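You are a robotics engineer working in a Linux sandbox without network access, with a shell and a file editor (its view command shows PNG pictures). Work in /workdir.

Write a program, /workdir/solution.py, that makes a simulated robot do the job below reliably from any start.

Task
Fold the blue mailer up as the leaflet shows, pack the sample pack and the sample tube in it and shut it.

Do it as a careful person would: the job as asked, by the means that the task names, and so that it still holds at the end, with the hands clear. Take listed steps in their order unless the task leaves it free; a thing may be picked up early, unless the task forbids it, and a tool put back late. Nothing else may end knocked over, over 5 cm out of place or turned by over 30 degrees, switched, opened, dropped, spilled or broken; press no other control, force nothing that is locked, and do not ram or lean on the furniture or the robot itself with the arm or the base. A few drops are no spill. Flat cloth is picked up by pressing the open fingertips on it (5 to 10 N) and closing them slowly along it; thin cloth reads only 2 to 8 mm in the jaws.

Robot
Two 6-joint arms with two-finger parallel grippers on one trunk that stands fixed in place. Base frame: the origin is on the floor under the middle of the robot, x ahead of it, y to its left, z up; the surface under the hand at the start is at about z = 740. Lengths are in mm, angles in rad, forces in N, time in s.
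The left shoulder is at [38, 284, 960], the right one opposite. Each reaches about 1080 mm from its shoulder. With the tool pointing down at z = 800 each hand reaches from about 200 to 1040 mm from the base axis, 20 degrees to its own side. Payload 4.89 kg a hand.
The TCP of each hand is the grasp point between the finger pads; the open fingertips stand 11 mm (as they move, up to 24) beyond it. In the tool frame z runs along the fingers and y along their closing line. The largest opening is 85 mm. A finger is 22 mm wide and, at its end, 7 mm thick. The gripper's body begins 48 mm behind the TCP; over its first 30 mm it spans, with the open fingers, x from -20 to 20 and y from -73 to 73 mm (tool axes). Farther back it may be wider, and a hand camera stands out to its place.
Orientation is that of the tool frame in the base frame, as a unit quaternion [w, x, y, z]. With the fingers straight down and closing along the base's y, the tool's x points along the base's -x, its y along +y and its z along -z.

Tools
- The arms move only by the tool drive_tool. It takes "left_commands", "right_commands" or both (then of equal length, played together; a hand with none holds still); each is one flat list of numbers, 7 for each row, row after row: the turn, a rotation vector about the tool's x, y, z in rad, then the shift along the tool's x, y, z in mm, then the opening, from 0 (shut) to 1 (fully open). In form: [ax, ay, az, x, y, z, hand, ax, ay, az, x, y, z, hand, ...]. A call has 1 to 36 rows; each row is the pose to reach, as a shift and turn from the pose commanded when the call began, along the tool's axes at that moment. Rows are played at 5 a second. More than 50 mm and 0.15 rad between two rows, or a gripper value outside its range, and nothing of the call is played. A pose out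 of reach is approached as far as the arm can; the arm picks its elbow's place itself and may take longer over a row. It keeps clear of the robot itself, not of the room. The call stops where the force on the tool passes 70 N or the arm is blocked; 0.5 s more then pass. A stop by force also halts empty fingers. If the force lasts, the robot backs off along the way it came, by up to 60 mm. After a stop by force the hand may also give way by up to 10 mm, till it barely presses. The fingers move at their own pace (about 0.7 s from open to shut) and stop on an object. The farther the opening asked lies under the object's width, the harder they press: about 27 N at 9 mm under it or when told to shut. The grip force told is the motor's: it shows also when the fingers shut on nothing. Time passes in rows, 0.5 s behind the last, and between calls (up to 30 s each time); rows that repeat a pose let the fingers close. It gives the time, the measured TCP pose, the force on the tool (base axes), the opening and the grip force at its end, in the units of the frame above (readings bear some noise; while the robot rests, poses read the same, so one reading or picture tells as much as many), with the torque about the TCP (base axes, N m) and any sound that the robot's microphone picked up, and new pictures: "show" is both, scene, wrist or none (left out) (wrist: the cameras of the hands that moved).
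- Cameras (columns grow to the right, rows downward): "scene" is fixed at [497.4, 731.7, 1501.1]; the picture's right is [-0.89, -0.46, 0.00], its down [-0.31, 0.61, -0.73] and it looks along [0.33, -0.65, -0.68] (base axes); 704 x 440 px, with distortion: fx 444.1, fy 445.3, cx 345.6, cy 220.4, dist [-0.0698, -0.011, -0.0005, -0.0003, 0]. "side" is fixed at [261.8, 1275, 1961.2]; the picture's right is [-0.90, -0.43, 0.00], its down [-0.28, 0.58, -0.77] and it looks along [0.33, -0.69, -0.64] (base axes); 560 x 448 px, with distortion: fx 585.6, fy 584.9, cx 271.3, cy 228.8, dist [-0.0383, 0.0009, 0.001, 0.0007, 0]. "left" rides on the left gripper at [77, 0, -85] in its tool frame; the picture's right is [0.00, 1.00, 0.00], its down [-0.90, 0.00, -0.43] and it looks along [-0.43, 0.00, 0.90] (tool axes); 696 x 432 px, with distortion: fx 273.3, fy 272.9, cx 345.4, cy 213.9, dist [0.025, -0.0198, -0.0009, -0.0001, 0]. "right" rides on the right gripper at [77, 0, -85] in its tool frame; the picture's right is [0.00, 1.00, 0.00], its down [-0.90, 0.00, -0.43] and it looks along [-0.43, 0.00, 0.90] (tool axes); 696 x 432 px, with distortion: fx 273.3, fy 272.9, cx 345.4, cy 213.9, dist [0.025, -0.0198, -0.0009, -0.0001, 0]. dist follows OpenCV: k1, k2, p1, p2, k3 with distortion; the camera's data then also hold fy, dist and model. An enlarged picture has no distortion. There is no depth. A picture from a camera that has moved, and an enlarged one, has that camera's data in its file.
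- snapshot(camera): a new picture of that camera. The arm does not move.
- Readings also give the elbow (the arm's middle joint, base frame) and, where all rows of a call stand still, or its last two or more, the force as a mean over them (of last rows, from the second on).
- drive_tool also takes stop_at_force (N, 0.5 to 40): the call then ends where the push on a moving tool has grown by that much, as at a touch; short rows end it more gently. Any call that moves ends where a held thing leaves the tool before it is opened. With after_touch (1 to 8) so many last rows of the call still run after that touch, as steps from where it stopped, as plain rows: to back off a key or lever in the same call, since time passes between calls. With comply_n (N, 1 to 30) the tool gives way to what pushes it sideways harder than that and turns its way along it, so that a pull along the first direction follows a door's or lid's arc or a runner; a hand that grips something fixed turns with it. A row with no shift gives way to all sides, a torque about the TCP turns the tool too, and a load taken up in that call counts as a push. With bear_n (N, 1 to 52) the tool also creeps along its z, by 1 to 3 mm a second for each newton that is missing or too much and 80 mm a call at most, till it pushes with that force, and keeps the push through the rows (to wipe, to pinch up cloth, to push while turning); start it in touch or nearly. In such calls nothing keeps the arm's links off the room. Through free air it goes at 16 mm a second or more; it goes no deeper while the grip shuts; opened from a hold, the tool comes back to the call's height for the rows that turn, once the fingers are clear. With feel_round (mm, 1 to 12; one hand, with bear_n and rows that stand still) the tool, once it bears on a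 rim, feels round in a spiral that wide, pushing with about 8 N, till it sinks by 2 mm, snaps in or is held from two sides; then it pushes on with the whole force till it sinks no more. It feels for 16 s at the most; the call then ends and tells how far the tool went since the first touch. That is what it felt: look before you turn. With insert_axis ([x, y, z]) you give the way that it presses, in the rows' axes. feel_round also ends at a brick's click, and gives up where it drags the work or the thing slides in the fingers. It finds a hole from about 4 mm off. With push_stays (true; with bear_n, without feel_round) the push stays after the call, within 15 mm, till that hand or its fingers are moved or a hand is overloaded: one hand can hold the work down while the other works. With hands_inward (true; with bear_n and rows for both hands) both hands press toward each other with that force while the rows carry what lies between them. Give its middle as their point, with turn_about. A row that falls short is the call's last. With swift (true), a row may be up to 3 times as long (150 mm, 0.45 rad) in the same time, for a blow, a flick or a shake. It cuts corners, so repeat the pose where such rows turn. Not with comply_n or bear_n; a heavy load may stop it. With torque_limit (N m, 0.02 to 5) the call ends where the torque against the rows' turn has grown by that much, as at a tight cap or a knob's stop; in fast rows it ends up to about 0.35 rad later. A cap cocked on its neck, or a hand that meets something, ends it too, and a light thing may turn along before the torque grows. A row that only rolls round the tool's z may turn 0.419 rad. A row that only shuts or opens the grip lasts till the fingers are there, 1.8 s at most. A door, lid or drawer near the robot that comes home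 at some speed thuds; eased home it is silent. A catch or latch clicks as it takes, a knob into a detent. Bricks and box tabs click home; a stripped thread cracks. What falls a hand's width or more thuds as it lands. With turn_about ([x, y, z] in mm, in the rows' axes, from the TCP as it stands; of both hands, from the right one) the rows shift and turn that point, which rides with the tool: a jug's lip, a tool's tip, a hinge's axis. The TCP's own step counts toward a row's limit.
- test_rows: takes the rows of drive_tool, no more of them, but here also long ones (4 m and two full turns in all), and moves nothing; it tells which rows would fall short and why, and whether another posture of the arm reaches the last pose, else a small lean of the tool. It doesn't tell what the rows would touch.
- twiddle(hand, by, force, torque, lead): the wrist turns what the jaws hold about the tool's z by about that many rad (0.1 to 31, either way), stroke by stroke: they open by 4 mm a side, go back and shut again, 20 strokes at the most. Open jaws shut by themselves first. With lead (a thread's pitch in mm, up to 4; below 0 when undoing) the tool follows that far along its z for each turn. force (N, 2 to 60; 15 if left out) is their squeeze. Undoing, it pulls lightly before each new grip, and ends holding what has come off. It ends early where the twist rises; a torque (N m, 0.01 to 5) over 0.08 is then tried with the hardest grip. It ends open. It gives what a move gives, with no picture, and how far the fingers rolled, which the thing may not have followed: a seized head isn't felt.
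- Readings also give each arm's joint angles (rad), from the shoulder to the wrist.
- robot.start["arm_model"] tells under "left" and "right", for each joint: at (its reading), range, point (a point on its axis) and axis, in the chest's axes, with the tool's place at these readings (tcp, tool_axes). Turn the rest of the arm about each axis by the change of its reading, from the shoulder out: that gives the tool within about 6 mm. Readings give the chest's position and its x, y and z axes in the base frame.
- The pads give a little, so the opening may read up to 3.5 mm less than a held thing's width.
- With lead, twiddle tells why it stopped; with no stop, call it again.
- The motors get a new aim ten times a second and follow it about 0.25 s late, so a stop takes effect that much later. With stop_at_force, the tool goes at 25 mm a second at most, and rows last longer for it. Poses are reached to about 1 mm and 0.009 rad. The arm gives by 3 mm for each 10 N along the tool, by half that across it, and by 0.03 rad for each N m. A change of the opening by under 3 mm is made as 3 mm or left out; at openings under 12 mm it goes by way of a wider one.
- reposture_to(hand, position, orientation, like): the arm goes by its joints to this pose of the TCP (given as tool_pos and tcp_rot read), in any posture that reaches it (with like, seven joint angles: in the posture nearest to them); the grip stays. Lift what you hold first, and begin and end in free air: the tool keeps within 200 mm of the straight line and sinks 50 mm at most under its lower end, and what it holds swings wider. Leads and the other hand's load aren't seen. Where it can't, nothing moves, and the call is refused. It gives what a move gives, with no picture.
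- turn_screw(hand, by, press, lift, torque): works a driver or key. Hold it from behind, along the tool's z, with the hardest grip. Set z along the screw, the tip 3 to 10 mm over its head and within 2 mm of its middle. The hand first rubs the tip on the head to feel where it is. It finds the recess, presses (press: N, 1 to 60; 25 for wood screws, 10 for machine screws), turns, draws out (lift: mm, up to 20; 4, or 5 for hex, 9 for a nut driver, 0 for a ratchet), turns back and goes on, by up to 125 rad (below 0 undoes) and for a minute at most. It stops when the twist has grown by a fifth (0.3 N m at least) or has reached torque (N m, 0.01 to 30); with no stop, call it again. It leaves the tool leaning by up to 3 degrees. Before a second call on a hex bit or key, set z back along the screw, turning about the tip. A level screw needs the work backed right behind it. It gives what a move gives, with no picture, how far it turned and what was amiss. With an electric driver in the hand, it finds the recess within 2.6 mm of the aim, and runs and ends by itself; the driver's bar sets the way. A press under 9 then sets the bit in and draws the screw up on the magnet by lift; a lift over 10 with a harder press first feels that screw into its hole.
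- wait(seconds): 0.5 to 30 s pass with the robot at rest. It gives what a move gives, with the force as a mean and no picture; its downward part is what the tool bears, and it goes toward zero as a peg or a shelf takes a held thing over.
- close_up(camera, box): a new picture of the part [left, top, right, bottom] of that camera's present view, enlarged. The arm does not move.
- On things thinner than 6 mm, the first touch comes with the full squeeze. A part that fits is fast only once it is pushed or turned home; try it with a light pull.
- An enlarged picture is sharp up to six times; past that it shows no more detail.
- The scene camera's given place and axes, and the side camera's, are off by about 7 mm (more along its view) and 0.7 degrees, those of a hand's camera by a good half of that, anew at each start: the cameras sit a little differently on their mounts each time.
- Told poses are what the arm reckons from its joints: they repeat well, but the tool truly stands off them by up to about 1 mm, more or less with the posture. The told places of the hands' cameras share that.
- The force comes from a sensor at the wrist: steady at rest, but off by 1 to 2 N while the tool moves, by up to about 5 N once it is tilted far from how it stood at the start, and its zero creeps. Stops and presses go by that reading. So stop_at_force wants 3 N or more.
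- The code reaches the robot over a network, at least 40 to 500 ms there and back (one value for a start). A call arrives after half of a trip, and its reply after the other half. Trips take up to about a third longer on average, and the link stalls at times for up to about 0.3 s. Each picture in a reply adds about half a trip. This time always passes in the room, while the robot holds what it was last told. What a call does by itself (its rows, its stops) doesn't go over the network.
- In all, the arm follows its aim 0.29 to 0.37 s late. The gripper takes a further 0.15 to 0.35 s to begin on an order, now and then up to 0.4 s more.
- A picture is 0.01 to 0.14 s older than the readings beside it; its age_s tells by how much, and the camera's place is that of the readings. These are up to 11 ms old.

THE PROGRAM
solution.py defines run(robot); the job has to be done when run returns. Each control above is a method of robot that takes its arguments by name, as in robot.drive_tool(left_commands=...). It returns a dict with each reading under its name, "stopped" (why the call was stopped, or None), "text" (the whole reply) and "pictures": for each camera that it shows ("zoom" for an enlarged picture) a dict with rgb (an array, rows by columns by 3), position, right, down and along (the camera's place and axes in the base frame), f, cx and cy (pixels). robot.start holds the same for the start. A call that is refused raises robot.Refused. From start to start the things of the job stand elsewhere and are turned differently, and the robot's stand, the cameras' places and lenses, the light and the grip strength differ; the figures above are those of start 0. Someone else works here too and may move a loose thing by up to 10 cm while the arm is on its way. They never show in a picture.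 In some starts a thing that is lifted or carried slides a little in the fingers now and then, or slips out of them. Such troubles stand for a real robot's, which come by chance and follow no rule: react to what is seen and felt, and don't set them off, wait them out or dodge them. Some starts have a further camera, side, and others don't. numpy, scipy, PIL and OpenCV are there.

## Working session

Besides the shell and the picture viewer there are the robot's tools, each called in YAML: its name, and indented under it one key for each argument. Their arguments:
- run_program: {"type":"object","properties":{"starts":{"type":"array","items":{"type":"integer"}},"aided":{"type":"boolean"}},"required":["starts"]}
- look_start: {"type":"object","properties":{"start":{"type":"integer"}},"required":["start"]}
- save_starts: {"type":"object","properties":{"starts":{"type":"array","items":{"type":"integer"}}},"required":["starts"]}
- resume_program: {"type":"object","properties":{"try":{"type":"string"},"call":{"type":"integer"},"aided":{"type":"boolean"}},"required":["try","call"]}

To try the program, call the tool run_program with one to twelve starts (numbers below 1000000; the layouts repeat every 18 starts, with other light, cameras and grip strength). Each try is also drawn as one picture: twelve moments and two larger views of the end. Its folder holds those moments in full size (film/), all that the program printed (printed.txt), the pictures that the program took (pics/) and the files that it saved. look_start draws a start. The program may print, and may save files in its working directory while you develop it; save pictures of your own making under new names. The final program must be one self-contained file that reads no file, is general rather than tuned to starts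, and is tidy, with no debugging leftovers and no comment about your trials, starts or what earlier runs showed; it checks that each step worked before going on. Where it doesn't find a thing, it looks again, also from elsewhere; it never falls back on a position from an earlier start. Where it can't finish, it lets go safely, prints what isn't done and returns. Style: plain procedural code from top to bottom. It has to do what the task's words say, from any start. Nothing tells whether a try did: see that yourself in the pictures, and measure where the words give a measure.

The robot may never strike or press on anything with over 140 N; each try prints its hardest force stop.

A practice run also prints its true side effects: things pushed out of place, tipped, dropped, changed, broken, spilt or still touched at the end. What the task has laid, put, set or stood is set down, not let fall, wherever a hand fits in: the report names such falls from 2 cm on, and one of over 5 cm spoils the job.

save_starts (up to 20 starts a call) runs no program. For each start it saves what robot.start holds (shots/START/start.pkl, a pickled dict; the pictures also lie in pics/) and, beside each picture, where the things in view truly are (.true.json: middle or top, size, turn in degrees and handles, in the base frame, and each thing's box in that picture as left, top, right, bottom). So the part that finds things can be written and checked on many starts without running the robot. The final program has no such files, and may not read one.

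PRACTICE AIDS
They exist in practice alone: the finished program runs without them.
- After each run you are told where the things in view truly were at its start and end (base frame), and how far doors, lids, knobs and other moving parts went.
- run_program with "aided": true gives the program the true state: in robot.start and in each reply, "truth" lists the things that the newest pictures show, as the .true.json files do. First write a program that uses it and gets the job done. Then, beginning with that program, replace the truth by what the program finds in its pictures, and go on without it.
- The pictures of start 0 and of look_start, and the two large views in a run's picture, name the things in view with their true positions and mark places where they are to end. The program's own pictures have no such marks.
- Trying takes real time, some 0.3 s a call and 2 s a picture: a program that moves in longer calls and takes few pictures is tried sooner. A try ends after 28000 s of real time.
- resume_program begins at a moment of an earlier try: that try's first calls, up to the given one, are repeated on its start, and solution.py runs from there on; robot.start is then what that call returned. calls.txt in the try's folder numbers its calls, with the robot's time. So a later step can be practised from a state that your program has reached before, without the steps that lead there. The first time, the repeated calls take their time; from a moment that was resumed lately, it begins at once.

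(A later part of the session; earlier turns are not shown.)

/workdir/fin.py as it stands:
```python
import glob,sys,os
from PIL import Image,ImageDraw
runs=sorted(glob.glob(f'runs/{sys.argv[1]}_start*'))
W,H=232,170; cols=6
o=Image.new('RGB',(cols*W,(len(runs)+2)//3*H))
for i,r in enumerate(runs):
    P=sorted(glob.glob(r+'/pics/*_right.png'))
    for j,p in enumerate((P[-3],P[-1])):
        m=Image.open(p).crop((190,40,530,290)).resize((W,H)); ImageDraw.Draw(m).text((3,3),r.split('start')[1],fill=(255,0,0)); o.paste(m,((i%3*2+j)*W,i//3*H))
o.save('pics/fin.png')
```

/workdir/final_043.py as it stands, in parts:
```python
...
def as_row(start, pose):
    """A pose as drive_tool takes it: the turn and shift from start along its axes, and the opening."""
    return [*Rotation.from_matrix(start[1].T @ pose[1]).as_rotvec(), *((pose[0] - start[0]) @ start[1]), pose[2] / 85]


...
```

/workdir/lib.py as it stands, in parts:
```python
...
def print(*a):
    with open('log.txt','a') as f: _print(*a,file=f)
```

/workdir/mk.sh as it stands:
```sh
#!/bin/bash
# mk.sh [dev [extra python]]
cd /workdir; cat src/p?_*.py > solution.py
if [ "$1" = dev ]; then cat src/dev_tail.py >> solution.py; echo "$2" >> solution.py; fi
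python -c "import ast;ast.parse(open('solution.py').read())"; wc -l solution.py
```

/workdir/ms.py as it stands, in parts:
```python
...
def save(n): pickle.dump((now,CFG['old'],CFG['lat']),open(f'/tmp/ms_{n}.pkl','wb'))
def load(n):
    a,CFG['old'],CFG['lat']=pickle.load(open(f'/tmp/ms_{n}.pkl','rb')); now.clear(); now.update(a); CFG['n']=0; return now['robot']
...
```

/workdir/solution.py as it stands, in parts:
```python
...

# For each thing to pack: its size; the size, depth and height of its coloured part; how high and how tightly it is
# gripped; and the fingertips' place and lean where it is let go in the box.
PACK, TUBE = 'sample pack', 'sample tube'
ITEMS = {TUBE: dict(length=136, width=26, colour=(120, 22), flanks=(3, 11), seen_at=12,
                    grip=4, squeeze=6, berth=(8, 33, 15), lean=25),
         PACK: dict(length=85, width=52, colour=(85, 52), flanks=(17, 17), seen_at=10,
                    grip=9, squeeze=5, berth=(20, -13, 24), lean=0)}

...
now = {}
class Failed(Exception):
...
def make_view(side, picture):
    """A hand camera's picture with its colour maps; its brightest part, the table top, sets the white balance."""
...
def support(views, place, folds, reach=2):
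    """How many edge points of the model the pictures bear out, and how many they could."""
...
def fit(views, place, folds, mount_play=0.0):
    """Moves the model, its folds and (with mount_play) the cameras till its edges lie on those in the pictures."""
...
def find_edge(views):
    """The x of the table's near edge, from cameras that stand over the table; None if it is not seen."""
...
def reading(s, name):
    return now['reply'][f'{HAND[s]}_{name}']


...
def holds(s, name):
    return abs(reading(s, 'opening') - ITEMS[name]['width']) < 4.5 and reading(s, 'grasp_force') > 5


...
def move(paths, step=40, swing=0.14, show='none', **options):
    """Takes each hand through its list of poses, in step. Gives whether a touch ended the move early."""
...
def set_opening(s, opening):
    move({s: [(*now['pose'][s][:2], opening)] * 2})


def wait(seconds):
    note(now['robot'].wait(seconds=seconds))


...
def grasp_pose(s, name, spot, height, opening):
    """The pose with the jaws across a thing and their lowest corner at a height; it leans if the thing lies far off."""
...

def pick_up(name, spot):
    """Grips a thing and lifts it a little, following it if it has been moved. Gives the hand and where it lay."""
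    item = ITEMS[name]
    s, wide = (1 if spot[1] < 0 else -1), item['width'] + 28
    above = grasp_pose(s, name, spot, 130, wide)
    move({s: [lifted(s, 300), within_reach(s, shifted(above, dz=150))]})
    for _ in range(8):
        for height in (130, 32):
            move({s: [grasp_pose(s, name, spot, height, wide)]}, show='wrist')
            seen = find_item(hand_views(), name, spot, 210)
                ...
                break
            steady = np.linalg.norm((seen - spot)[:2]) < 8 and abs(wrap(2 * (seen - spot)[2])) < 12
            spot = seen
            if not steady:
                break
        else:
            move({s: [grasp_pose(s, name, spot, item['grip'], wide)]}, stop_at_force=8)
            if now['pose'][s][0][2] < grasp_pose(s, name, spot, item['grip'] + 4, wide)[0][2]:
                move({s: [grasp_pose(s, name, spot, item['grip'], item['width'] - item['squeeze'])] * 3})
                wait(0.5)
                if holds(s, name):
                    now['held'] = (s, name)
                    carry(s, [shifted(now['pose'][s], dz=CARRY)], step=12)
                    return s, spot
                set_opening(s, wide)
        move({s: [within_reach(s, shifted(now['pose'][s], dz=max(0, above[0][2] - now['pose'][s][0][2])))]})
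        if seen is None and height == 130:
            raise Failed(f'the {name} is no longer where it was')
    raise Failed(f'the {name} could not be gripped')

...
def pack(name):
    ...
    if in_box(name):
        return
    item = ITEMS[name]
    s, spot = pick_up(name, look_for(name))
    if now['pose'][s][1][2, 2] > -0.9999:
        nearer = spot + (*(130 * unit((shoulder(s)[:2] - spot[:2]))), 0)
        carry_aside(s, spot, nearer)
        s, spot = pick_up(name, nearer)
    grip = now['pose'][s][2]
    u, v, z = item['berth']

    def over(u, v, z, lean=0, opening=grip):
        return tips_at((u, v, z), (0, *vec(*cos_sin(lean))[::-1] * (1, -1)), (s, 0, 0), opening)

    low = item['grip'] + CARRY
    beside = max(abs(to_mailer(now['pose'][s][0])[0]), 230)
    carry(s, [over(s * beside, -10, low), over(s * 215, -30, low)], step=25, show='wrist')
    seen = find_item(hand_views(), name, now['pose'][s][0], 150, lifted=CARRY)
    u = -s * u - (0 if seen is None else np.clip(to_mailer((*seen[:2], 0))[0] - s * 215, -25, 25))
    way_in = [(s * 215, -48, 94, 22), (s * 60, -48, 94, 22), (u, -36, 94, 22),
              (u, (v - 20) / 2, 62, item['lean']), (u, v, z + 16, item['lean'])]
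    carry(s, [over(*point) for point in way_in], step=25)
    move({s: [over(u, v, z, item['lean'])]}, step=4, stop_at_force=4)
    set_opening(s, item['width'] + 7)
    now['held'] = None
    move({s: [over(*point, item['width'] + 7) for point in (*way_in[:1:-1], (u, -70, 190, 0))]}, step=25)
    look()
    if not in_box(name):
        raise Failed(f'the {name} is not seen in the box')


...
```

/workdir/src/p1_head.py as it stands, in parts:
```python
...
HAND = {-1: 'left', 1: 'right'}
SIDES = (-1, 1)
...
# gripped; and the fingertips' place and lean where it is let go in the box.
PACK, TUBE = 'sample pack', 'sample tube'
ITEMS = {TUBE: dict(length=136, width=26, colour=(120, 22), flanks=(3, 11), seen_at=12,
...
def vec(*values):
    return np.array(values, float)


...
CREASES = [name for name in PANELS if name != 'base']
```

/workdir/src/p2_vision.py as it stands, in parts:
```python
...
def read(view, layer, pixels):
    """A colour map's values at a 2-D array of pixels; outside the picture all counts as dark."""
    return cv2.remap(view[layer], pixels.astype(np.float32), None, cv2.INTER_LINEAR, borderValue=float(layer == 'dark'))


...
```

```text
truly, at the start (base frame, mm): blue mailer middle [702.0, 147.0, 741.0], turned -75.0 degrees; sample pack middle [741.0, 554.0, 749.0], turned 171.0 degrees; blue mailer inside top [706.0, 148.0, 743.0], turned -75.0 degrees; sample tube middle [762.0, -258.0, 748.0], turned 56.0 degrees; blue mailer left inner wall middle [648.0, 343.0, 741.0], turned to 0.0 degrees (shut 90.0, open 0.0); blue mailer left wall top middle [657.0, 310.0, 741.0], turned to 0.0 degrees (shut 90.0, open 0.0); blue mailer left outer wall middle [666.0, 277.0, 741.0], turned to 0.0 degrees (shut 90.0, open 0.0); blue mailer left back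 ear middle [756.0, 294.0, 741.0], turned to 0.0 degrees (shut 90.0, open 0.0); blue mailer left front ear middle [580.0, 245.0, 741.0], turned to -0.0 degrees (shut 90.0, open 0.0); blue mailer left lid wing middle [850.0, 307.0, 741.0], turned to 0.0 degrees (shut 90.0, open 0.0); blue mailer right front ear middle [647.0, -1.0, 741.0], turned to -0.0 degrees (shut 90.0, open 0.0); blue mailer back wall middle [792.0, 171.0, 741.0], turned to -0.0 degrees (shut 90.0, open 0.0); blue mailer front wall middle [612.0, 122.0, 741.0], turned to 0.0 degrees (shut 90.0, open 0.0); blue mailer right inner wall middle [756.0, -50.0, 741.0], turned to 0.0 degrees (shut 90.0, open 0.0); blue mailer right wall top middle [747.0, -17.0, 741.0], turned to 0.0 degrees (shut 90.0, open 0.0); blue mailer right outer wall middle [738.0, 16.0, 741.0], turned to 0.0 degrees (shut 90.0, open 0.0)
truly, at the end (base frame, mm): blue mailer middle [721.0, 0.0, 741.0], turned -90.0 degrees; sample pack middle [708.0, -15.0, 752.0], turned 90.0 degrees; sample tube middle [755.0, 0.0, 751.0], turned 90.0 degrees; blue mailer right wall top middle [721.0, -101.0, 805.0], turned to 88.9 degrees (shut 90.0, open 0.0); blue mailer left wall top middle [720.0, 100.0, 804.0], turned to 91.2 degrees (shut 90.0, open 0.0); blue mailer left front ear middle [686.0, 100.0, 772.0], turned to 89.5 degrees (shut 90.0, open 0.0); blue mailer right lid wing middle [721.0, -89.0, 779.0], turned to 98.1 degrees (shut 90.0, open 0.0); blue mailer left lid wing middle [720.0, 88.0, 779.0], turned to 99.1 degrees (shut 90.0, open 0.0); blue mailer right outer wall middle [721.0, -104.0, 773.0], turned to 89.6 degrees (shut 90.0, open 0.0); blue mailer right inner wall middle [721.0, -97.0, 774.0], turned to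 90.4 degrees (shut 90.0, open 0.0); blue mailer left outer wall middle [720.0, 103.0, 773.0], turned to 89.6 degrees (shut 90.0, open 0.0); blue mailer left inner wall middle [720.0, 96.0, 773.0], turned to 88.2 degrees (shut 90.0, open 0.0); blue mailer lid middle [721.0, 0.0, 802.0], turned to 91.1 degrees (shut 90.0, open 0.0); blue mailer right back ear middle [755.0, -100.0, 771.0], turned to 89.6 degrees (shut 90.0, open 0.0); blue mailer left back ear middle [754.0, 100.0, 771.0], turned to 89.6 degrees (shut 90.0, open 0.0); blue mailer front wall middle [659.0, -1.0, 773.0], turned to 89.3 degrees (shut 90.0, open 0.0)
truly, parts that move: blue mailer left inner wall turns from 90 (shut) to 0 (open) degrees: 0 at the start, -0.6 to 99.2 on the way, 88.2 at the end; blue mailer left wall top turns from 90 (shut) to 0 (open) degrees: 0 at the start, 0 to 98.3 on the way, 91.2 at the end; blue mailer left outer wall turns from 90 (shut) to 0 (open) degrees: 0 at the start, 0 to 90.4 on the way, 89.6 at the end; blue mailer left back ear turns from 90 (shut) to 0 (open) degrees: 0 at the start, -22.7 to 156.2 on the way, 89.6 at the end; blue mailer left front ear turns from 90 (shut) to 0 (open) degrees: -0 at the start, -21.2 to 161.3 on the way, 89.5 at the end; blue mailer left lid wing turns from 90 (shut) to 0 (open) degrees: 0 at the start, 0 to 172 on the way, 99.1 at the end; blue mailer right front ear turns from 90 (shut) to 0 (open) degrees: -0 at the start, -21.2 to 160.5 on the way, 89.5 at the end; blue mailer back wall turns from 90 (shut) to 0 (open) degrees: -0 at the start, -0 to 144.5 on the way, 91.1 at the end
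The mailer is folded, packed and shut.

start 151: the program ran to its end; ended at 611 s after 230 calls; force stops 0; side effects: none; picture: runs/043_start151/film.png
truly, at the start (base frame, mm): blue mailer middle [750.0, -47.0, 741.0], turned -61.0 degrees; sample pack middle [866.0, 358.0, 749.0], turned -140.0 degrees; blue mailer inside top [753.0, -45.0, 743.0], turned -61.0 degrees; sample tube middle [890.0, -383.0, 748.0], turned 91.0 degrees; blue mailer right front ear middle [732.0, -203.0, 741.0], turned to -0.0 degrees (shut 90.0, open 0.0); blue mailer right wall top middle [833.0, -195.0, 741.0], turned to 0.0 degrees (shut 90.0, open 0.0); blue mailer right inner wall middle [850.0, -225.0, 741.0], turned to 0.0 degrees (shut 90.0, open 0.0); blue mailer right outer wall middle [816.0, -165.0, 741.0], turned to 0.0 degrees (shut 90.0, open 0.0); blue mailer front wall middle [669.0, -92.0, 741.0], turned to 0.0 degrees (shut 90.0, open 0.0); blue mailer left inner wall middle [650.0, 131.0, 741.0], turned to 0.0 degrees (shut 90.0, open 0.0); blue mailer left wall top middle [667.0, 101.0, 741.0], turned to 0.0 degrees (shut 90.0, open 0.0); blue mailer right back ear middle [892.0, -114.0, 741.0], turned to 0.0 degrees (shut 90.0, open 0.0); blue mailer left front ear middle [608.0, 19.0, 741.0], turned to -0.0 degrees (shut 90.0, open 0.0); blue mailer left outer wall middle [684.0, 71.0, 741.0], turned to 0.0 degrees (shut 90.0, open 0.0); blue mailer back wall middle [831.0, -2.0, 741.0], turned to -0.0 degrees (shut 90.0, open 0.0); blue mailer left back ear middle [768.0, 109.0, 741.0], turned to 0.0 degrees (shut 90.0, open 0.0)
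truly, at the end (base frame, mm): blue mailer middle [722.0, 0.0, 741.0], turned -89.0 degrees; sample pack middle [709.0, -16.0, 752.0], turned 91.0 degrees; blue mailer inside top [726.0, 0.0, 743.0], turned -89.0 degrees; sample tube middle [755.0, 6.0, 751.0], turned 90.0 degrees; blue mailer left wall top middle [720.0, 101.0, 804.0], turned to 93.6 degrees (shut 90.0, open 0.0); blue mailer right wall top middle [723.0, -100.0, 805.0], turned to 88.1 degrees (shut 90.0, open 0.0); blue mailer left front ear middle [686.0, 100.0, 772.0], turned to 89.5 degrees (shut 90.0, open 0.0); blue mailer right front ear middle [689.0, -100.0, 772.0], turned to 89.5 degrees (shut 90.0, open 0.0); blue mailer left lid wing middle [721.0, 90.0, 779.0], turned to 97.1 degrees (shut 90.0, open 0.0); blue mailer right lid wing middle [723.0, -88.0, 779.0], turned to 97.7 degrees (shut 90.0, open 0.0); blue mailer left outer wall middle [720.0, 104.0, 773.0], turned to 89.6 degrees (shut 90.0, open 0.0); blue mailer right outer wall middle [723.0, -103.0, 773.0], turned to 89.6 degrees (shut 90.0, open 0.0); blue mailer left inner wall middle [720.0, 97.0, 773.0], turned to 85.7 degrees (shut 90.0, open 0.0); blue mailer right inner wall middle [723.0, -96.0, 774.0], turned to 91.3 degrees (shut 90.0, open 0.0); blue mailer lid middle [722.0, 0.0, 802.0], turned to 91.1 degrees (shut 90.0, open 0.0); blue mailer left back ear middle [753.0, 101.0, 771.0], turned to 89.6 degrees (shut 90.0, open 0.0)
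truly, parts that move: blue mailer right front ear turns from 90 (shut) to 0 (open) degrees: -0 at the start, -24.6 to 160.9 on the way, 89.5 at the end; blue mailer right wall top turns from 90 (shut) to 0 (open) degrees: 0 at the start, 0 to 98.3 on the way, 88.1 at the end; blue mailer right inner wall turns from 90 (shut) to 0 (open) degrees: 0 at the start, -0.6 to 108.5 on the way, 91.3 at the end; blue mailer right outer wall turns from 90 (shut) to 0 (open) degrees: 0 at the start, 0 to 90.3 on the way, 89.6 at the end; blue mailer front wall turns from 90 (shut) to 0 (open) degrees: 0 at the start, 0 to 145.3 on the way, 89.3 at the end; blue mailer left inner wall turns from 90 (shut) to 0 (open) degrees: 0 at the start, -1 to 106.9 on the way, 85.7 at the end; blue mailer left wall top turns from 90 (shut) to 0 (open) degrees: 0 at the start, 0 to 98.7 on the way, 93.6 at the end; blue mailer right back ear turns from 90 (shut) to 0 (open) degrees: 0 at the start, -10 to 157.2 on the way, 89.5 at the end
pack the pack: the sample pack slipped out of the fingers
The mailer is folded, packed and shut.

start 152: the program ran to its end; ended at 608 s after 216 calls; force stops 0; side effects: none; picture: runs/043_start152/film.png
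truly, at the start (base frame, mm): blue mailer middle [746.0, -66.0, 741.0], turned -55.0 degrees; sample pack middle [794.0, 280.0, 749.0], turned 130.0 degrees; blue mailer inside top [749.0, -64.0, 743.0], turned -55.0 degrees; sample tube middle [814.0, -352.0, 748.0], turned -37.0 degrees; blue mailer left inner wall middle [629.0, 101.0, 741.0], turned to 0.0 degrees (shut 90.0, open 0.0); blue mailer left wall top middle [649.0, 73.0, 741.0], turned to 0.0 degrees (shut 90.0, open 0.0); blue mailer left outer wall middle [669.0, 45.0, 741.0], turned to 0.0 degrees (shut 90.0, open 0.0); blue mailer left front ear middle [598.0, -14.0, 741.0], turned to -0.0 degrees (shut 90.0, open 0.0); blue mailer left back ear middle [748.0, 91.0, 741.0], turned to 0.0 degrees (shut 90.0, open 0.0); blue mailer right front ear middle [743.0, -223.0, 741.0], turned to -0.0 degrees (shut 90.0, open 0.0); blue mailer front wall middle [669.0, -119.0, 741.0], turned to 0.0 degrees (shut 90.0, open 0.0); blue mailer left lid wing middle [832.0, 134.0, 741.0], turned to 0.0 degrees (shut 90.0, open 0.0); blue mailer right outer wall middle [823.0, -177.0, 741.0], turned to 0.0 degrees (shut 90.0, open 0.0); blue mailer back wall middle [822.0, -13.0, 741.0], turned to -0.0 degrees (shut 90.0, open 0.0); blue mailer right wall top middle [842.0, -206.0, 741.0], turned to 0.0 degrees (shut 90.0, open 0.0)
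truly, at the end (base frame, mm): blue mailer middle [722.0, -1.0, 741.0], turned -90.0 degrees; sample pack middle [709.0, -17.0, 752.0], turned 88.0 degrees; blue mailer inside top [726.0, -1.0, 743.0], turned -90.0 degrees; blue mailer left wall top middle [722.0, 99.0, 805.0], turned to 89.1 degrees (shut 90.0, open 0.0); blue mailer right wall top middle [722.0, -101.0, 805.0], turned to 87.1 degrees (shut 90.0, open 0.0); blue mailer left front ear middle [687.0, 99.0, 772.0], turned to 89.5 degrees (shut 90.0, open 0.0); blue mailer right front ear middle [688.0, -101.0, 772.0], turned to 89.5 degrees (shut 90.0, open 0.0); blue mailer left lid wing middle [722.0, 88.0, 779.0], turned to 97.4 degrees (shut 90.0, open 0.0); blue mailer right lid wing middle [722.0, -90.0, 779.0], turned to 98.3 degrees (shut 90.0, open 0.0); blue mailer left outer wall middle [722.0, 102.0, 773.0], turned to 89.6 degrees (shut 90.0, open 0.0); blue mailer right outer wall middle [722.0, -105.0, 773.0], turned to 89.6 degrees (shut 90.0, open 0.0); blue mailer left inner wall middle [722.0, 95.0, 774.0], turned to 90.2 degrees (shut 90.0, open 0.0); blue mailer right inner wall middle [722.0, -98.0, 774.0], turned to 92.3 degrees (shut 90.0, open 0.0); blue mailer lid middle [722.0, -1.0, 802.0], turned to 91.1 degrees (shut 90.0, open 0.0); blue mailer left back ear middle [755.0, 99.0, 771.0], turned to 89.6 degrees (shut 90.0, open 0.0); blue mailer right back ear middle [756.0, -101.0, 771.0], turned to 89.6 degrees (shut 90.0, open 0.0)
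truly, parts that move: blue mailer left inner wall turns from 90 (shut) to 0 (open) degrees: 0 at the start, -0.8 to 109.4 on the way, 90.2 at the end; blue mailer left wall top turns from 90 (shut) to 0 (open) degrees: 0 at the start, 0 to 98.2 on the way, 89.1 at the end; blue mailer left outer wall turns from 90 (shut) to 0 (open) degrees: 0 at the start, 0 to 90.5 on the way, 89.6 at the end; blue mailer left front ear turns from 90 (shut) to 0 (open) degrees: -0 at the start, -24.2 to 159.3 on the way, 89.5 at the end; blue mailer left back ear turns from 90 (shut) to 0 (open) degrees: 0 at the start, -21.5 to 158.6 on the way, 89.6 at the end; blue mailer right front ear turns from 90 (shut) to 0 (open) degrees: -0 at the start, -24.2 to 159.4 on the way, 89.5 at the end; blue mailer front wall turns from 90 (shut) to 0 (open) degrees: 0 at the start, 0 to 145.1 on the way, 89.3 at the end; blue mailer left lid wing turns from 90 (shut) to 0 (open) degrees: 0 at the start, 0 to 168.9 on the way, 97.4 at the end
The mailer is folded, packed and shut.

start 153: the program ran to its end; ended at 720 s after 248 calls; force stops 0; side effects: none; picture: runs/043_start153/film.png
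truly, at the start (base frame, mm): blue mailer middle [726.0, 102.0, 741.0], turned -64.0 degrees; sample pack middle [744.0, 337.0, 749.0], turned 90.0 degrees; blue mailer inside top [730.0, 104.0, 743.0], turned -64.0 degrees; sample tube middle [740.0, -263.0, 748.0], turned 1.0 degrees; blue mailer left inner wall middle [636.0, 285.0, 741.0], turned to 0.0 degrees (shut 90.0, open 0.0); blue mailer left wall top middle [651.0, 255.0, 741.0], turned to 0.0 degrees (shut 90.0, open 0.0); blue mailer left back ear middle [752.0, 257.0, 741.0], turned to 0.0 degrees (shut 90.0, open 0.0); blue mailer right front ear middle [700.0, -52.0, 741.0], turned to -0.0 degrees (shut 90.0, open 0.0); blue mailer right inner wall middle [816.0, -81.0, 741.0], turned to 0.0 degrees (shut 90.0, open 0.0); blue mailer left outer wall middle [666.0, 223.0, 741.0], turned to 0.0 degrees (shut 90.0, open 0.0); blue mailer left lid wing middle [841.0, 288.0, 741.0], turned to 0.0 degrees (shut 90.0, open 0.0); blue mailer right wall top middle [801.0, -50.0, 741.0], turned to 0.0 degrees (shut 90.0, open 0.0); blue mailer right outer wall middle [786.0, -19.0, 741.0], turned to 0.0 degrees (shut 90.0, open 0.0); blue mailer left front ear middle [587.0, 176.0, 741.0], turned to -0.0 degrees (shut 90.0, open 0.0); blue mailer back wall middle [810.0, 144.0, 741.0], turned to -0.0 degrees (shut 90.0, open 0.0); blue mailer front wall middle [643.0, 61.0, 741.0], turned to 0.0 degrees (shut 90.0, open 0.0)
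truly, at the end (base frame, mm): blue mailer middle [715.0, 2.0, 741.0], turned -90.0 degrees; sample pack middle [703.0, -14.0, 752.0], turned 87.0 degrees; blue mailer inside top [719.0, 2.0, 743.0], turned -90.0 degrees; sample tube middle [751.0, 7.0, 751.0], turned 90.0 degrees; blue mailer left wall top middle [715.0, 102.0, 805.0], turned to 89.6 degrees (shut 90.0, open 0.0); blue mailer right wall top middle [715.0, -99.0, 805.0], turned to 87.0 degrees (shut 90.0, open 0.0); blue mailer left front ear middle [681.0, 102.0, 772.0], turned to 89.5 degrees (shut 90.0, open 0.0); blue mailer right front ear middle [681.0, -99.0, 772.0], turned to 89.5 degrees (shut 90.0, open 0.0); blue mailer left lid wing middle [715.0, 90.0, 779.0], turned to 99.8 degrees (shut 90.0, open 0.0); blue mailer right lid wing middle [715.0, -88.0, 779.0], turned to 97.2 degrees (shut 90.0, open 0.0); blue mailer left outer wall middle [715.0, 105.0, 773.0], turned to 89.6 degrees (shut 90.0, open 0.0); blue mailer right outer wall middle [715.0, -102.0, 773.0], turned to 89.6 degrees (shut 90.0, open 0.0); blue mailer left inner wall middle [715.0, 98.0, 774.0], turned to 89.7 degrees (shut 90.0, open 0.0); blue mailer right inner wall middle [715.0, -95.0, 774.0], turned to 92.3 degrees (shut 90.0, open 0.0); blue mailer lid middle [715.0, 2.0, 802.0], turned to 91.0 degrees (shut 90.0, open 0.0); blue mailer left back ear middle [748.0, 102.0, 771.0], turned to 89.6 degrees (shut 90.0, open 0.0)
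truly, parts that move: blue mailer left inner wall turns from 90 (shut) to 0 (open) degrees: 0 at the start, -0.7 to 106.6 on the way, 89.7 at the end; blue mailer left wall top turns from 90 (shut) to 0 (open) degrees: 0 at the start, -0.6 to 98.1 on the way, 89.6 at the end; blue mailer left back ear turns from 90 (shut) to 0 (open) degrees: 0 at the start, -23.6 to 158.9 on the way, 89.6 at the end; blue mailer right front ear turns from 90 (shut) to 0 (open) degrees: -0 at the start, -20.4 to 158.8 on the way, 89.5 at the end; blue mailer right inner wall turns from 90 (shut) to 0 (open) degrees: 0 at the start, -0.4 to 108.2 on the way, 92.3 at the end; blue mailer left outer wall turns from 90 (shut) to 0 (open) degrees: 0 at the start, 0 to 90.5 on the way, 89.6 at the end; blue mailer left lid wing turns from 90 (shut) to 0 (open) degrees: 0 at the start, 0 to 172 on the way, 99.8 at the end; blue mailer right wall top turns from 90 (shut) to 0 (open) degrees: 0 at the start, 0 to 98.3 on the way, 87 at the end
The mailer is folded, packed and shut.
```

```bash
cd /workdir && python - <<'E'
from PIL import Image,ImageDraw
import glob,os
W,H=464,288
P=sorted(glob.glob('runs/043_start142/pics/*_right.png'))
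print([os.path.basename(p)[:3] for p in P][:50])
E
sed -n 150,200p runs/043_start142/calls.txt | tr '\n' ';' | sed 's/ s drive_tool//g'; python - <<'E'
import json,glob
for f in sorted(glob.glob('/workdir/shots/*/pics/*scene*.true.json'))[:1]:
    d=json.load(open(f))
    for t in (d if isinstance(d,list) else d.get('things',d)):
        if 'sample' in str(t.get('name','')): print(t)
E
```

```text
['000', '001', '002', '004', '005', '011', '023', '038', '050', '064', '065', '078', '085', '103', '120', '127', '133', '156', '181', '192', '203', '204', '207', '208', '210', '212', '213', '218', '222', '224', '226', '227', '233', '234', '241', '242', '248', '249', '255', '256', '263', '264', '270', '271', '277', '278', '287', '289', '291', '292']
150 410.8 s wait;151 414.4;152 415.5;153 417.2;154 418.5;155 422.1 s wait;156 425.2;157 428.6;158 433.8;159 435.9;160 438.0 s wait;161 440.9;162 442.6;163 444.3;164 445.6;165 449.2 s wait;166 452.3;167 453.4;168 456.2;169 460.2;170 461.7;171 463.1;172 464.6;173 465.4;174 466.4;175 467.5;176 469.8;177 471.7;178 473.6;179 474.6 s wait;180 475.7;181 478.8;182 480.3;183 481.6;184 483.3;185 485.6;186 489.1;187 492.7;188 494.2;189 495.8;190 497.7;191 499.6;192 500.7 s wait;193 502.4;194 503.9;195 504.7;196 506.1;197 508.1;198 510.0;199 511.0 s wait;200 512.7;{'name': 'sample pack', 'centre': [708.0, 411.0, 749.0], 'size': [85.0, 52.0, 19.0], 'yaw': 123.0, 'tilt': 0, 'foot_top_z': [740.0, 759.0], 'box': [313, 360, 346, 411]}
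{'name': 'sample tube', 'centre': [944.0, -314.0, 748.0], 'size': [136.0, 26.0, 17.0], 'yaw': 65.0, 'tilt': 0, 'foot_top_z': [740.0, 757.0], 'box': [357, 139, 397, 162]}
```

```bash
cd /workdir && python - <<'E'
from PIL import Image,ImageDraw
W,H=464,288
L=['212','213','218','222','224','226','227','233','234']
o=Image.new('RGB',(3*W,3*H))
for i,k in enumerate(L):
    m=Image.open(f'runs/043_start142/pics/{k}_right.png').resize((W,H)); ImageDraw.Draw(m).text((3,3),k,fill=(255,0,0)); o.paste(m,(i%3*W,i//3*H))
o.save('pics/w.png')
E
```

```text
(no output)
```

View /workdir/pics/w.png

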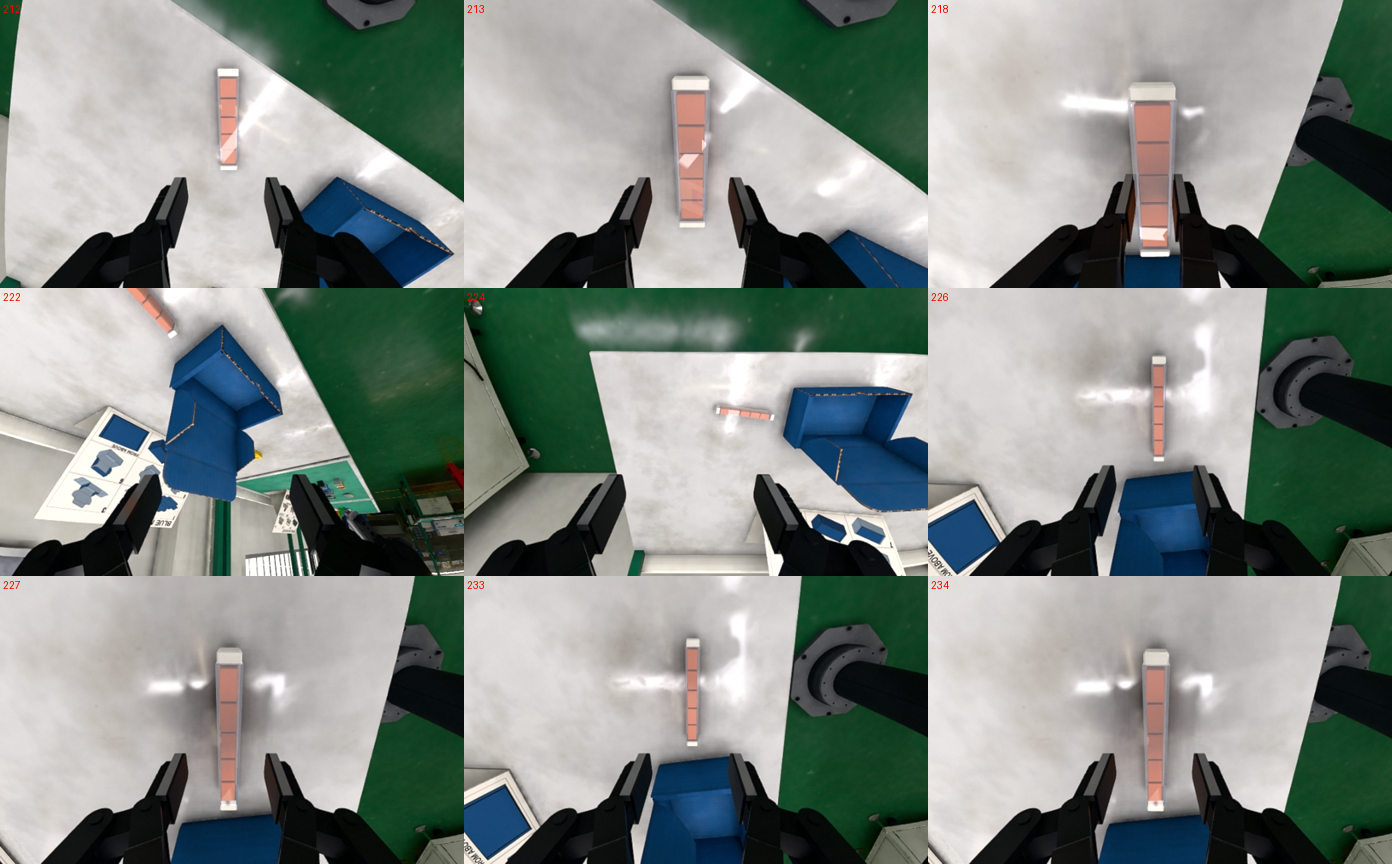

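```bash
cd /workdir && python - <<'E'
import re,glob,os
for r in ('036_start105','037_start115','039_start130','043_start142','043_start151','043_start150'):
    C=[l.split() for l in open(f'runs/{r}/calls.txt')]
    C=[(int(c[0]),float(c[1]),c[3]) for c in C]
    print(r, open(f'runs/{r}/printed.txt').read().count('slipped'))
    for i in range(1,len(C)-6):
        if C[i][2]=='wait' and C[i][1]-C[i-1][1]<1.5 and (C[i][1]>430 or C[i][1]<90) and C[i][0]<260:
            print('   ',C[i][0],C[i][1],[round(C[j][1]-C[j-1][1],1) for j in range(i+1,i+7)])
E
```

```text
036_start105 3
    9 23.3 [1.1, 2.5, 2.0, 1.5, 1.6, 3.1]
    167 453.9 [1.2, 1.8, 1.6, 1.8, 2.6, 3.7]
    180 477.2 [1.1, 2.2, 4.6, 1.8, 1.5, 3.0]
    193 505.6 [1.2, 5.6, 1.6, 1.7, 2.5, 3.4]
    204 530.1 [1.1, 2.7, 1.4, 1.7, 2.4, 3.7]
    215 551.5 [1.2, 1.3, 4.5, 1.7, 1.5, 2.8]
037_start115 1
    172 456.7 [1.1, 1.8, 1.5, 1.7, 2.4, 3.6]
    183 475.9 [1.1, 4.5, 4.4, 1.5, 1.4, 2.7]
039_start130 2
    9 27.1 [1.5, 1.9, 2.3, 1.8, 1.8, 3.2]
    176 539.5 [1.5, 3.4, 5.1, 2.0, 1.7, 3.2]
    191 575.7 [1.4, 4.8, 2.2, 2.1, 2.6, 3.9]
    202 602.5 [1.4, 2.6, 1.8, 1.8, 2.0, 2.7]
    214 628.0 [1.5, 1.6, 4.8, 2.0, 1.9, 3.0]
043_start142 1
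    179 474.6 [1.1, 3.1, 1.5, 1.3, 1.7, 2.3]
    192 500.7 [1.7, 1.5, 0.8, 1.4, 2.0, 1.9]
    199 511.0 [1.7, 1.5, 0.9, 1.4, 1.9, 1.9]
    206 521.4 [1.6, 1.5, 0.9, 1.4, 1.9, 1.9]
    213 531.7 [1.7, 1.5, 0.9, 1.3, 2.0, 1.8]
    220 542.0 [1.7, 1.5, 0.9, 1.4, 1.9, 1.9]
    227 552.4 [1.6, 1.5, 0.9, 1.5, 1.9, 1.9]
    234 562.8 [1.7, 1.5, 0.9, 1.3, 2.0, 1.9]
    241 573.1 [1.7, 1.5, 1.5, 1.7, 3.4, 3.2]
    254 595.8 [1.4, 1.5, 0.9, 1.4, 2.0, 1.6]
043_start151 1
    172 478.6 [1.1, 3.8, 4.7, 1.8, 1.6, 2.9]
    186 511.4 [1.1, 4.1, 1.6, 1.8, 2.6, 3.4]
    197 534.0 [1.2, 2.8, 4.5, 1.8, 1.6, 2.9]
043_start150 0
    9 26.5 [1.2, 1.7, 2.0, 1.6, 1.7, 3.2]
    180 508.3 [1.2, 2.6, 4.8, 1.9, 1.6, 3.0]
    194 541.9 [1.2, 6.0, 4.7, 1.8, 1.6, 2.8]
```

```bash
cd /workdir && python - <<'E'
import glob
def sub(old,new):
    hits=[f for f in glob.glob('src/p?_*.py') if old in open(f).read()]
    assert len(hits)==1,(old,hits)
    t=open(hits[0]).read(); assert t.count(old)==1,old
    open(hits[0],'w').write(t.replace(old,new))
sub("""# For each thing to pack: its size; the size, depth and height of its coloured part; how high and how tightly it is
# gripped; and the fingertips' place and lean where it is let go in the box.
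""","""# For each thing to pack: its size; the size, depth and height of its coloured part; how high and how tightly it is
# gripped, and across what (the tube can rest on its narrow side too); the fingertips' place and lean where it is let go.
""")
sub("grip=4, squeeze=6, berth","grip=4, squeeze=6, across=(26, 17), berth")
sub("grip=9, squeeze=5, berth","grip=9, squeeze=5, across=(52,), berth")
sub("""    return abs(reading(s, 'opening') - ITEMS[name]['width']) < 4.5 and reading(s, 'grasp_force') > 5
""","""    misfit = min(abs(reading(s, 'opening') - width) for width in ITEMS[name]['across'])
    return misfit < 4.5 and reading(s, 'grasp_force') > 5
""")
sub("""def pick_up(name, spot):
""",'''def shut_on(s, name, spot):
    """Shuts the jaws, no further than the thing between them needs. Gives whether they hold it."""
    item = ITEMS[name]
    for width in item['across']:
        move({s: [grasp_pose(s, name, spot, item['grip'], width - item['squeeze'])] * 3})
        wait(0.5)
        if holds(s, name):
            return True
    return False


def pick_up(name, spot):
''')
sub("""                move({s: [grasp_pose(s, name, spot, item['grip'], item['width'] - item['squeeze'])] * 3})
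                wait(0.5)
                if holds(s, name):
""","""                if shut_on(s, name, spot):
""")
sub("""    grip = now['pose'][s][2]
    u, v, z""","""    grip = now['pose'][s][2]
    loose = grip + item['squeeze'] + 7
    u, v, z""")
sub("set_opening(s, item['width'] + 7)","set_opening(s, loose)")
sub("over(*point, item['width'] + 7)","over(*point, loose)")
E
./mk.sh; diff final_043.py solution.py; awk 'length>120' solution.py; cat runs/043_start142/pics/002_right.json | head -c 700; echo; ls runs/043_start142/pics | head -14; ls states | grep 035_start55 | tr '\n' ' '
```

```text
1314 solution.py
37c37
< # gripped; and the fingertips' place and lean where it is let go in the box.
---
> # gripped, and across what (the tube can rest on its narrow side too); the fingertips' place and lean where it is let go.
40c40
<                     grip=4, squeeze=6, berth=(8, 33, 15), lean=25),
---
>                     grip=4, squeeze=6, across=(26, 17), berth=(8, 33, 15), lean=25),
42c42
<                     grip=9, squeeze=5, berth=(20, -13, 24), lean=0)}
---
>                     grip=9, squeeze=5, across=(52,), berth=(20, -13, 24), lean=0)}
508c508,509
<     return abs(reading(s, 'opening') - ITEMS[name]['width']) < 4.5 and reading(s, 'grasp_force') > 5
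---
>     misfit = min(abs(reading(s, 'opening') - width) for width in ITEMS[name]['across'])
>     return misfit < 4.5 and reading(s, 'grasp_force') > 5
684a686,696
> def shut_on(s, name, spot):
>     """Shuts the jaws, no further than the thing between them needs. Gives whether they hold it."""
>     item = ITEMS[name]
>     for width in item['across']:
>         move({s: [grasp_pose(s, name, spot, item['grip'], width - item['squeeze'])] * 3})
>         wait(0.5)
>         if holds(s, name):
>             return True
>     return False
> 
> 
706,708c718
<                 move({s: [grasp_pose(s, name, spot, item['grip'], item['width'] - item['squeeze'])] * 3})
<                 wait(0.5)
<                 if holds(s, name):
---
>                 if shut_on(s, name, spot):
790a801
>     loose = grip + item['squeeze'] + 7
805c816
<     set_opening(s, item['width'] + 7)
---
>     set_opening(s, loose)
807c818
<     move({s: [over(*point, item['width'] + 7) for point in (*way_in[:1:-1], (u, -70, 190, 0))]}, step=25)
---
>     move({s: [over(*point, loose) for point in (*way_in[:1:-1], (u, -70, 190, 0))]}, step=25)
# gripped, and across what (the tube can rest on its narrow side too); the fingertips' place and lean where it is let go.
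{"position": [601.6, -145.5, 1069.0], "right": [-0.818, 0.5753, 0.0014], "down": [0.3426, 0.4851, 0.8045], "along": [0.4621, 0.6586, -0.5938], "f": 273.3, "cx": 345.4, "cy": 213.9, "fy": 272.9, "dist": [0.025, -0.0198, -0.0009, -0.0001, 0], "model": "radial", "age_s": 0.039}
000_left.json
000_left.png
000_right.json
000_right.png
000_scene.json
000_scene.png
000_side.json
000_side.png
001_left.json
001_left.png
001_right.json
001_right.png
002_left.json
002_left.png
035_start55_0.npy 035_start55_0.pkl 035_start55_1.npy 035_start55_1.pkl 035_start55_10.npy 035_start55_10.pkl 035_start55_11.npy 035_start55_11.pkl 035_start55_12.npy 035_start55_12.pkl 035_start55_13.npy 035_start55_13.pkl 035_start55_14.npy 035_start55_14.pkl 035_start55_15.npy 035_start55_15.pkl 035_start55_16.npy 035_start55_16.pkl 035_start55_17.npy 035_start55_17.pkl 035_start55_18.npy 035_start55_18.pkl 035_start55_2.npy 035_start55_2.pkl 035_start55_3.npy 035_start55_3.pkl 035_start55_4.npy 035_start55_4.pkl 035_start55_5.npy 035_start55_5.pkl 035_start55_6.npy 035_start55_6.pkl 035_start55_7.npy 035_start55_7.pkl 035_start55_8.npy 035_start55_8.pkl 035_start55_9.npy 035_start55_9.pkl 
```

```bash
cd /workdir && python - <<'E'
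f='src/p1_head.py'
t=open(f).read()
old=t[t.index("# For each thing to pack"):t.index("PACK, TUBE =")]
new="""# For each thing to pack: its size; the size, depth and height of its coloured part; how high and how tightly it is
# gripped, and across which widths (the tube can rest on its narrow side too); and the fingertips' place and lean
# where it is let go in the box.
"""
open(f,'w').write(t.replace(old,new))
E
./mk.sh; awk 'length>120' solution.py; cp solution.py final_044.py
cat > tmp1.py <<'E'
import json, pickle, numpy as np
from PIL import Image
exec(open('final_044.py').read())
def pic(k,s):
    b=f'runs/043_start142/pics/{k}_{HAND[s]}'
    d={a:(np.array(v) if isinstance(v,list) else v) for a,v in json.load(open(b+'.json')).items()}
    return make_view(s,dict(d,rgb=np.array(Image.open(b+'.png').convert('RGB'))))
now.update(mount={s:np.zeros(6) for s in SIDES},folds=dict.fromkeys(CREASES,0.),play=dict.fromkeys(CREASES,0))
views=[pic(k,s) for k in ('001','002','004') for s in SIDES]
place=fit(views,vec(704,94,-87),now['folds'])[0]
for _ in range(2): place,_,now['mount']=fit(views,place,now['folds'],mount_play=1)
print(place,support(views,place,now['folds']),find_edge(views[-2:]))
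n,state,v,old=pickle.load(open('states/035_start55_15.pkl','rb'))
state.update(mount=now['mount'],edge=find_edge(views[-2:]),place=vec(714,-4,-89))
pickle.dump((n,state,v,old),open('states/h142_15.pkl','wb'))
E
python tmp1.py && ./mk.sh dev "DEV.update(state='h142_15', setup=lambda: (now.update(pose={s: (None, None, 85) for s in SIDES}), adopt_measured_poses(), look()))"
```

```text
1315 solution.py
[704.85512716  93.04092195 -86.30075433] (np.int64(1442), np.int64(1478)) 583.2
1395 solution.py
```

resume_program:
  try: "043_start142"
  call: 186
  aided: true

```text
start 142: the program ran to its end; ended at 617 s after 58 calls; force stops 0; side effects: none; picture: runs/044_start142/film.png
truly, at the start (base frame, mm): blue mailer middle [704.0, 94.0, 741.0], turned -87.0 degrees; sample pack middle [906.0, 374.0, 749.0], turned 177.0 degrees; blue mailer inside top [708.0, 94.0, 743.0], turned -87.0 degrees; sample tube middle [719.0, -324.0, 748.0], turned -150.0 degrees; blue mailer left inner wall middle [691.0, 298.0, 741.0], turned to 0.0 degrees (shut 90.0, open 0.0); blue mailer left wall top middle [694.0, 263.0, 741.0], turned to 0.0 degrees (shut 90.0, open 0.0); blue mailer left outer wall middle [696.0, 229.0, 741.0], turned to 0.0 degrees (shut 90.0, open 0.0); blue mailer left front ear middle [605.0, 215.0, 741.0], turned to -0.0 degrees (shut 90.0, open 0.0); blue mailer right inner wall middle [716.0, -110.0, 741.0], turned to 0.0 degrees (shut 90.0, open 0.0); blue mailer right front ear middle [620.0, -39.0, 741.0], turned to -0.0 degrees (shut 90.0, open 0.0); blue mailer right wall top middle [714.0, -76.0, 741.0], turned to 0.0 degrees (shut 90.0, open 0.0); blue mailer right outer wall middle [712.0, -41.0, 741.0], turned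 to 0.0 degrees (shut 90.0, open 0.0); blue mailer left back ear middle [788.0, 227.0, 741.0], turned to 0.0 degrees (shut 90.0, open 0.0); blue mailer front wall middle [611.0, 88.0, 741.0], turned to 0.0 degrees (shut 90.0, open 0.0); blue mailer right back ear middle [803.0, -28.0, 741.0], turned to 0.0 degrees (shut 90.0, open 0.0); blue mailer left lid wing middle [882.0, 220.0, 741.0], turned to 0.0 degrees (shut 90.0, open 0.0)
truly, at the end (base frame, mm): blue mailer middle [717.0, -4.0, 741.0], turned -89.0 degrees; sample pack middle [705.0, -21.0, 752.0], turned 91.0 degrees; sample tube middle [753.0, -6.0, 756.0], turned -89.0 degrees; blue mailer left wall top middle [715.0, 96.0, 805.0], turned to 88.7 degrees (shut 90.0, open 0.0); blue mailer right wall top middle [719.0, -105.0, 805.0], turned to 86.9 degrees (shut 90.0, open 0.0); blue mailer left front ear middle [681.0, 95.0, 772.0], turned to 89.6 degrees (shut 90.0, open 0.0); blue mailer right front ear middle [685.0, -105.0, 772.0], turned to 89.5 degrees (shut 90.0, open 0.0); blue mailer left lid wing middle [716.0, 85.0, 779.0], turned to 96.1 degrees (shut 90.0, open 0.0); blue mailer right lid wing middle [719.0, -94.0, 779.0], turned to 96.4 degrees (shut 90.0, open 0.0); blue mailer left outer wall middle [715.0, 99.0, 773.0], turned to 89.6 degrees (shut 90.0, open 0.0); blue mailer left inner wall middle [715.0, 92.0, 774.0], turned to 90.6 degrees (shut 90.0, open 0.0); blue mailer right outer wall middle [719.0, -108.0, 773.0], turned to 89.6 degrees (shut 90.0, open 0.0); blue mailer right inner wall middle [719.0, -101.0, 774.0], turned to 92.5 degrees (shut 90.0, open 0.0); blue mailer lid middle [717.0, -4.0, 802.0], turned to 91.1 degrees (shut 90.0, open 0.0); blue mailer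 left back ear middle [748.0, 96.0, 771.0], turned to 89.6 degrees (shut 90.0, open 0.0); blue mailer front wall middle [655.0, -6.0, 773.0], turned to 89.3 degrees (shut 90.0, open 0.0)
truly, parts that move: blue mailer left inner wall turns from 90 (shut) to 0 (open) degrees: 0 at the start, -0.8 to 109.6 on the way, 90.6 at the end; blue mailer left wall top turns from 90 (shut) to 0 (open) degrees: 0 at the start, 0 to 95.2 on the way, 88.7 at the end; blue mailer left outer wall turns from 90 (shut) to 0 (open) degrees: 0 at the start, 0 to 89.9 on the way, 89.6 at the end; blue mailer left front ear turns from 90 (shut) to 0 (open) degrees: -0 at the start, -15.7 to 160.5 on the way, 89.6 at the end; blue mailer right inner wall turns from 90 (shut) to 0 (open) degrees: 0 at the start, -0.6 to 108.3 on the way, 92.5 at the end; blue mailer right front ear turns from 90 (shut) to 0 (open) degrees: -0 at the start, -15.7 to 158.2 on the way, 89.5 at the end; blue mailer right wall top turns from 90 (shut) to 0 (open) degrees: 0 at the start, 0 to 98.4 on the way, 86.9 at the end; blue mailer right outer wall turns from 90 (shut) to 0 (open) degrees: 0 at the start, 0 to 90.1 on the way, 89.6 at the end
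The mailer is folded, packed and shut.
```

```bash
cd /workdir && cp final_044.py solution.py && awk '/^== 15/,/^== 17/' runs/044_start142/log.txt | cut -c1-150 | head -48; python fin.py 043
```

```text
== 15 pack the tube after call 1 real 2779s
ITEM sample tube [712.0, -241.0, 84.0] ([710.0, -218.0, 753.0], -98.0)
  2 495.1 pick_up:703  | l[0,1,2]w84.8 r[0,0,0]w54.4
  3 496.6 pick_up:706  | l[0,0,2]w84.8 r[0,0,1]w54.4
ITEM sample tube [712.0, -212.0, 82.0] ([710.0, -218.0, 753.0], -98.0)
  4 497.5 pick_up:724  | l[0,1,2]w84.8 r[0,0,0]w54.4
  5 498.5 pick_up:706  | l[0,1,2]w84.8 r[0,-1,0]w54.4
ITEM sample tube [712.0, -213.0, 82.0] ([710.0, -218.0, 753.0], -98.0)
  6 499.9 pick_up:706  | l[0,1,2]w84.8 r[0,0,1]w54.4
ITEM sample tube [713.0, -211.0, 82.0] ([710.0, -218.0, 753.0], -98.0)
  7 501.8 pick_up:717  | l[0,1,2]w84.8 r[0,-1,0]w54.4
  8 503.7 shut_on:691  | l[0,0,3]w84.8 r[0,-1,1]w20.4
  9 504.8 shut_on:692  | l[0,1,3]w84.8 r[0,-1,1]w20.4
  10 506.4 shut_on:691  | l[0,1,3]w84.8 r[0,-1,1]w16.8
  11 507.5 shut_on:692  | l[0,1,3]w84.8 r[0,-1,1]w16.8
  12 508.6 carry:683  tube[710, -218, 769, -98, 90] | l[0,1,2]w84.8 r[0,0,-1]w16.8
  13 509.9 carry:683  tube[688, -229, 769, -89, 90] | l[1,1,2]w84.8 r[0,0,0]w16.8
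ITEM sample tube [693.0, -218.0, 94.0] ([688.0, -229.0, 769.0], -89.0)
  14 514.5 carry:683  tube[743, -6, 778, -89, 115] | l[0,1,3]w84.8 r[0,0,0]w16.8
  15 516.1 pack:816  tube[744, -6, 762, -89, 115] | l[0,1,3]w84.8 r[0,0,0]w16.8
  16 517.6 pack:817  tube[747, -6, 758, -89, 104] | l[0,1,3]w84.8 r[0,0,0]w23.9
  17 521.4 pack:819  tube[750, -6, 756, -89, 90] | l[0,1,3]w84.8 r[0,0,0]w23.9
  18 523.7 look:618  | l[1,1,3]w84.8 r[-1,1,2]w85.3
MEASURE True [715.5, -4.3, -89.0] ([714.0, -4.0], -89.0) (np.int64(620), np.int64(653)) fw=89 bw=91 lid=-1(0) tf=0(0) llw=96(97) rlw=97(97) err [[-1.0
== 16 pack the pack after call 18 real 2879s
ITEM sample pack None ([906.0, 374.0, 749.0], 177.0)
  19 527.0 look_for:659  | l[0,-1,1]w84.8 r[0,0,0]w85.3
ITEM sample pack [907.0, 375.0, 180.0] ([906.0, 374.0, 749.0], 177.0)
  20 530.0 pick_up:703  | l[0,0,0]w80.0 r[0,0,0]w85.3
  21 531.6 pick_up:706  | l[0,-1,0]w80.0 r[0,-1,0]w85.3
ITEM sample pack [908.0, 373.0, 178.0] ([906.0, 374.0, 749.0], 177.0)
  22 533.0 pick_up:706  | l[0,0,1]w80.0 r[0,0,0]w85.3
ITEM sample pack [910.0, 373.0, 178.0] ([906.0, 374.0, 749.0], 177.0)
  23 534.9 pick_up:717  | l[0,0,1]w80.0 r[0,0,0]w85.3
  24 537.4 shut_on:691  | l[0,-1,2]w51.2 r[0,0,0]w85.3
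  25 538.5 shut_on:692  | l[0,-1,1]w51.2 r[0,0,0]w85.3
  26 539.5 carry:683  pack[906, 373, 765, 178, 0] | l[0,0,0]w51.2 r[0,0,0]w85.3
  27 543.8 carry:683  pack[681, 213, 765, 91, 0] | l[0,-1,0]w51.2 r[0,0,0]w85.3
ITEM sample pack [679.0, 209.0, 90.0] ([681.0, 213.0, 765.0], 91.0)
  28 548.2 carry:683  pack[702, -20, 780, 91, 0] | l[0,0,0]w51.2 r[0,0,0]w85.3
  29 549.9 pack:816  pack[702, -20, 765, 91, 0] | l[0,-1,0]w51.2 r[0,0,0]w85.3
  30 551.2 pack:817  pack[702, -20, 752, 91, 0] | l[0,0,1]w59.2 r[0,0,0]w85.3
  31 554.7 pack:819  | l[0,0,1]w59.2 r[0,0,0]w85.3
  32 557.4 look:618  | l[0,1,3]w85.3 r[-1,1,2]w85.3
MEASURE True [715.3, -4.3, -89.0] ([714.0, -4.0], -89.0) (np.int64(608), np.int64(630)) fw=89 bw=91 lid=-1(0) tf=1(0) llw=97(97) rlw=97(97) err [[-0.8
== 17 fold the tuck flap after call 32 real 3002s
```

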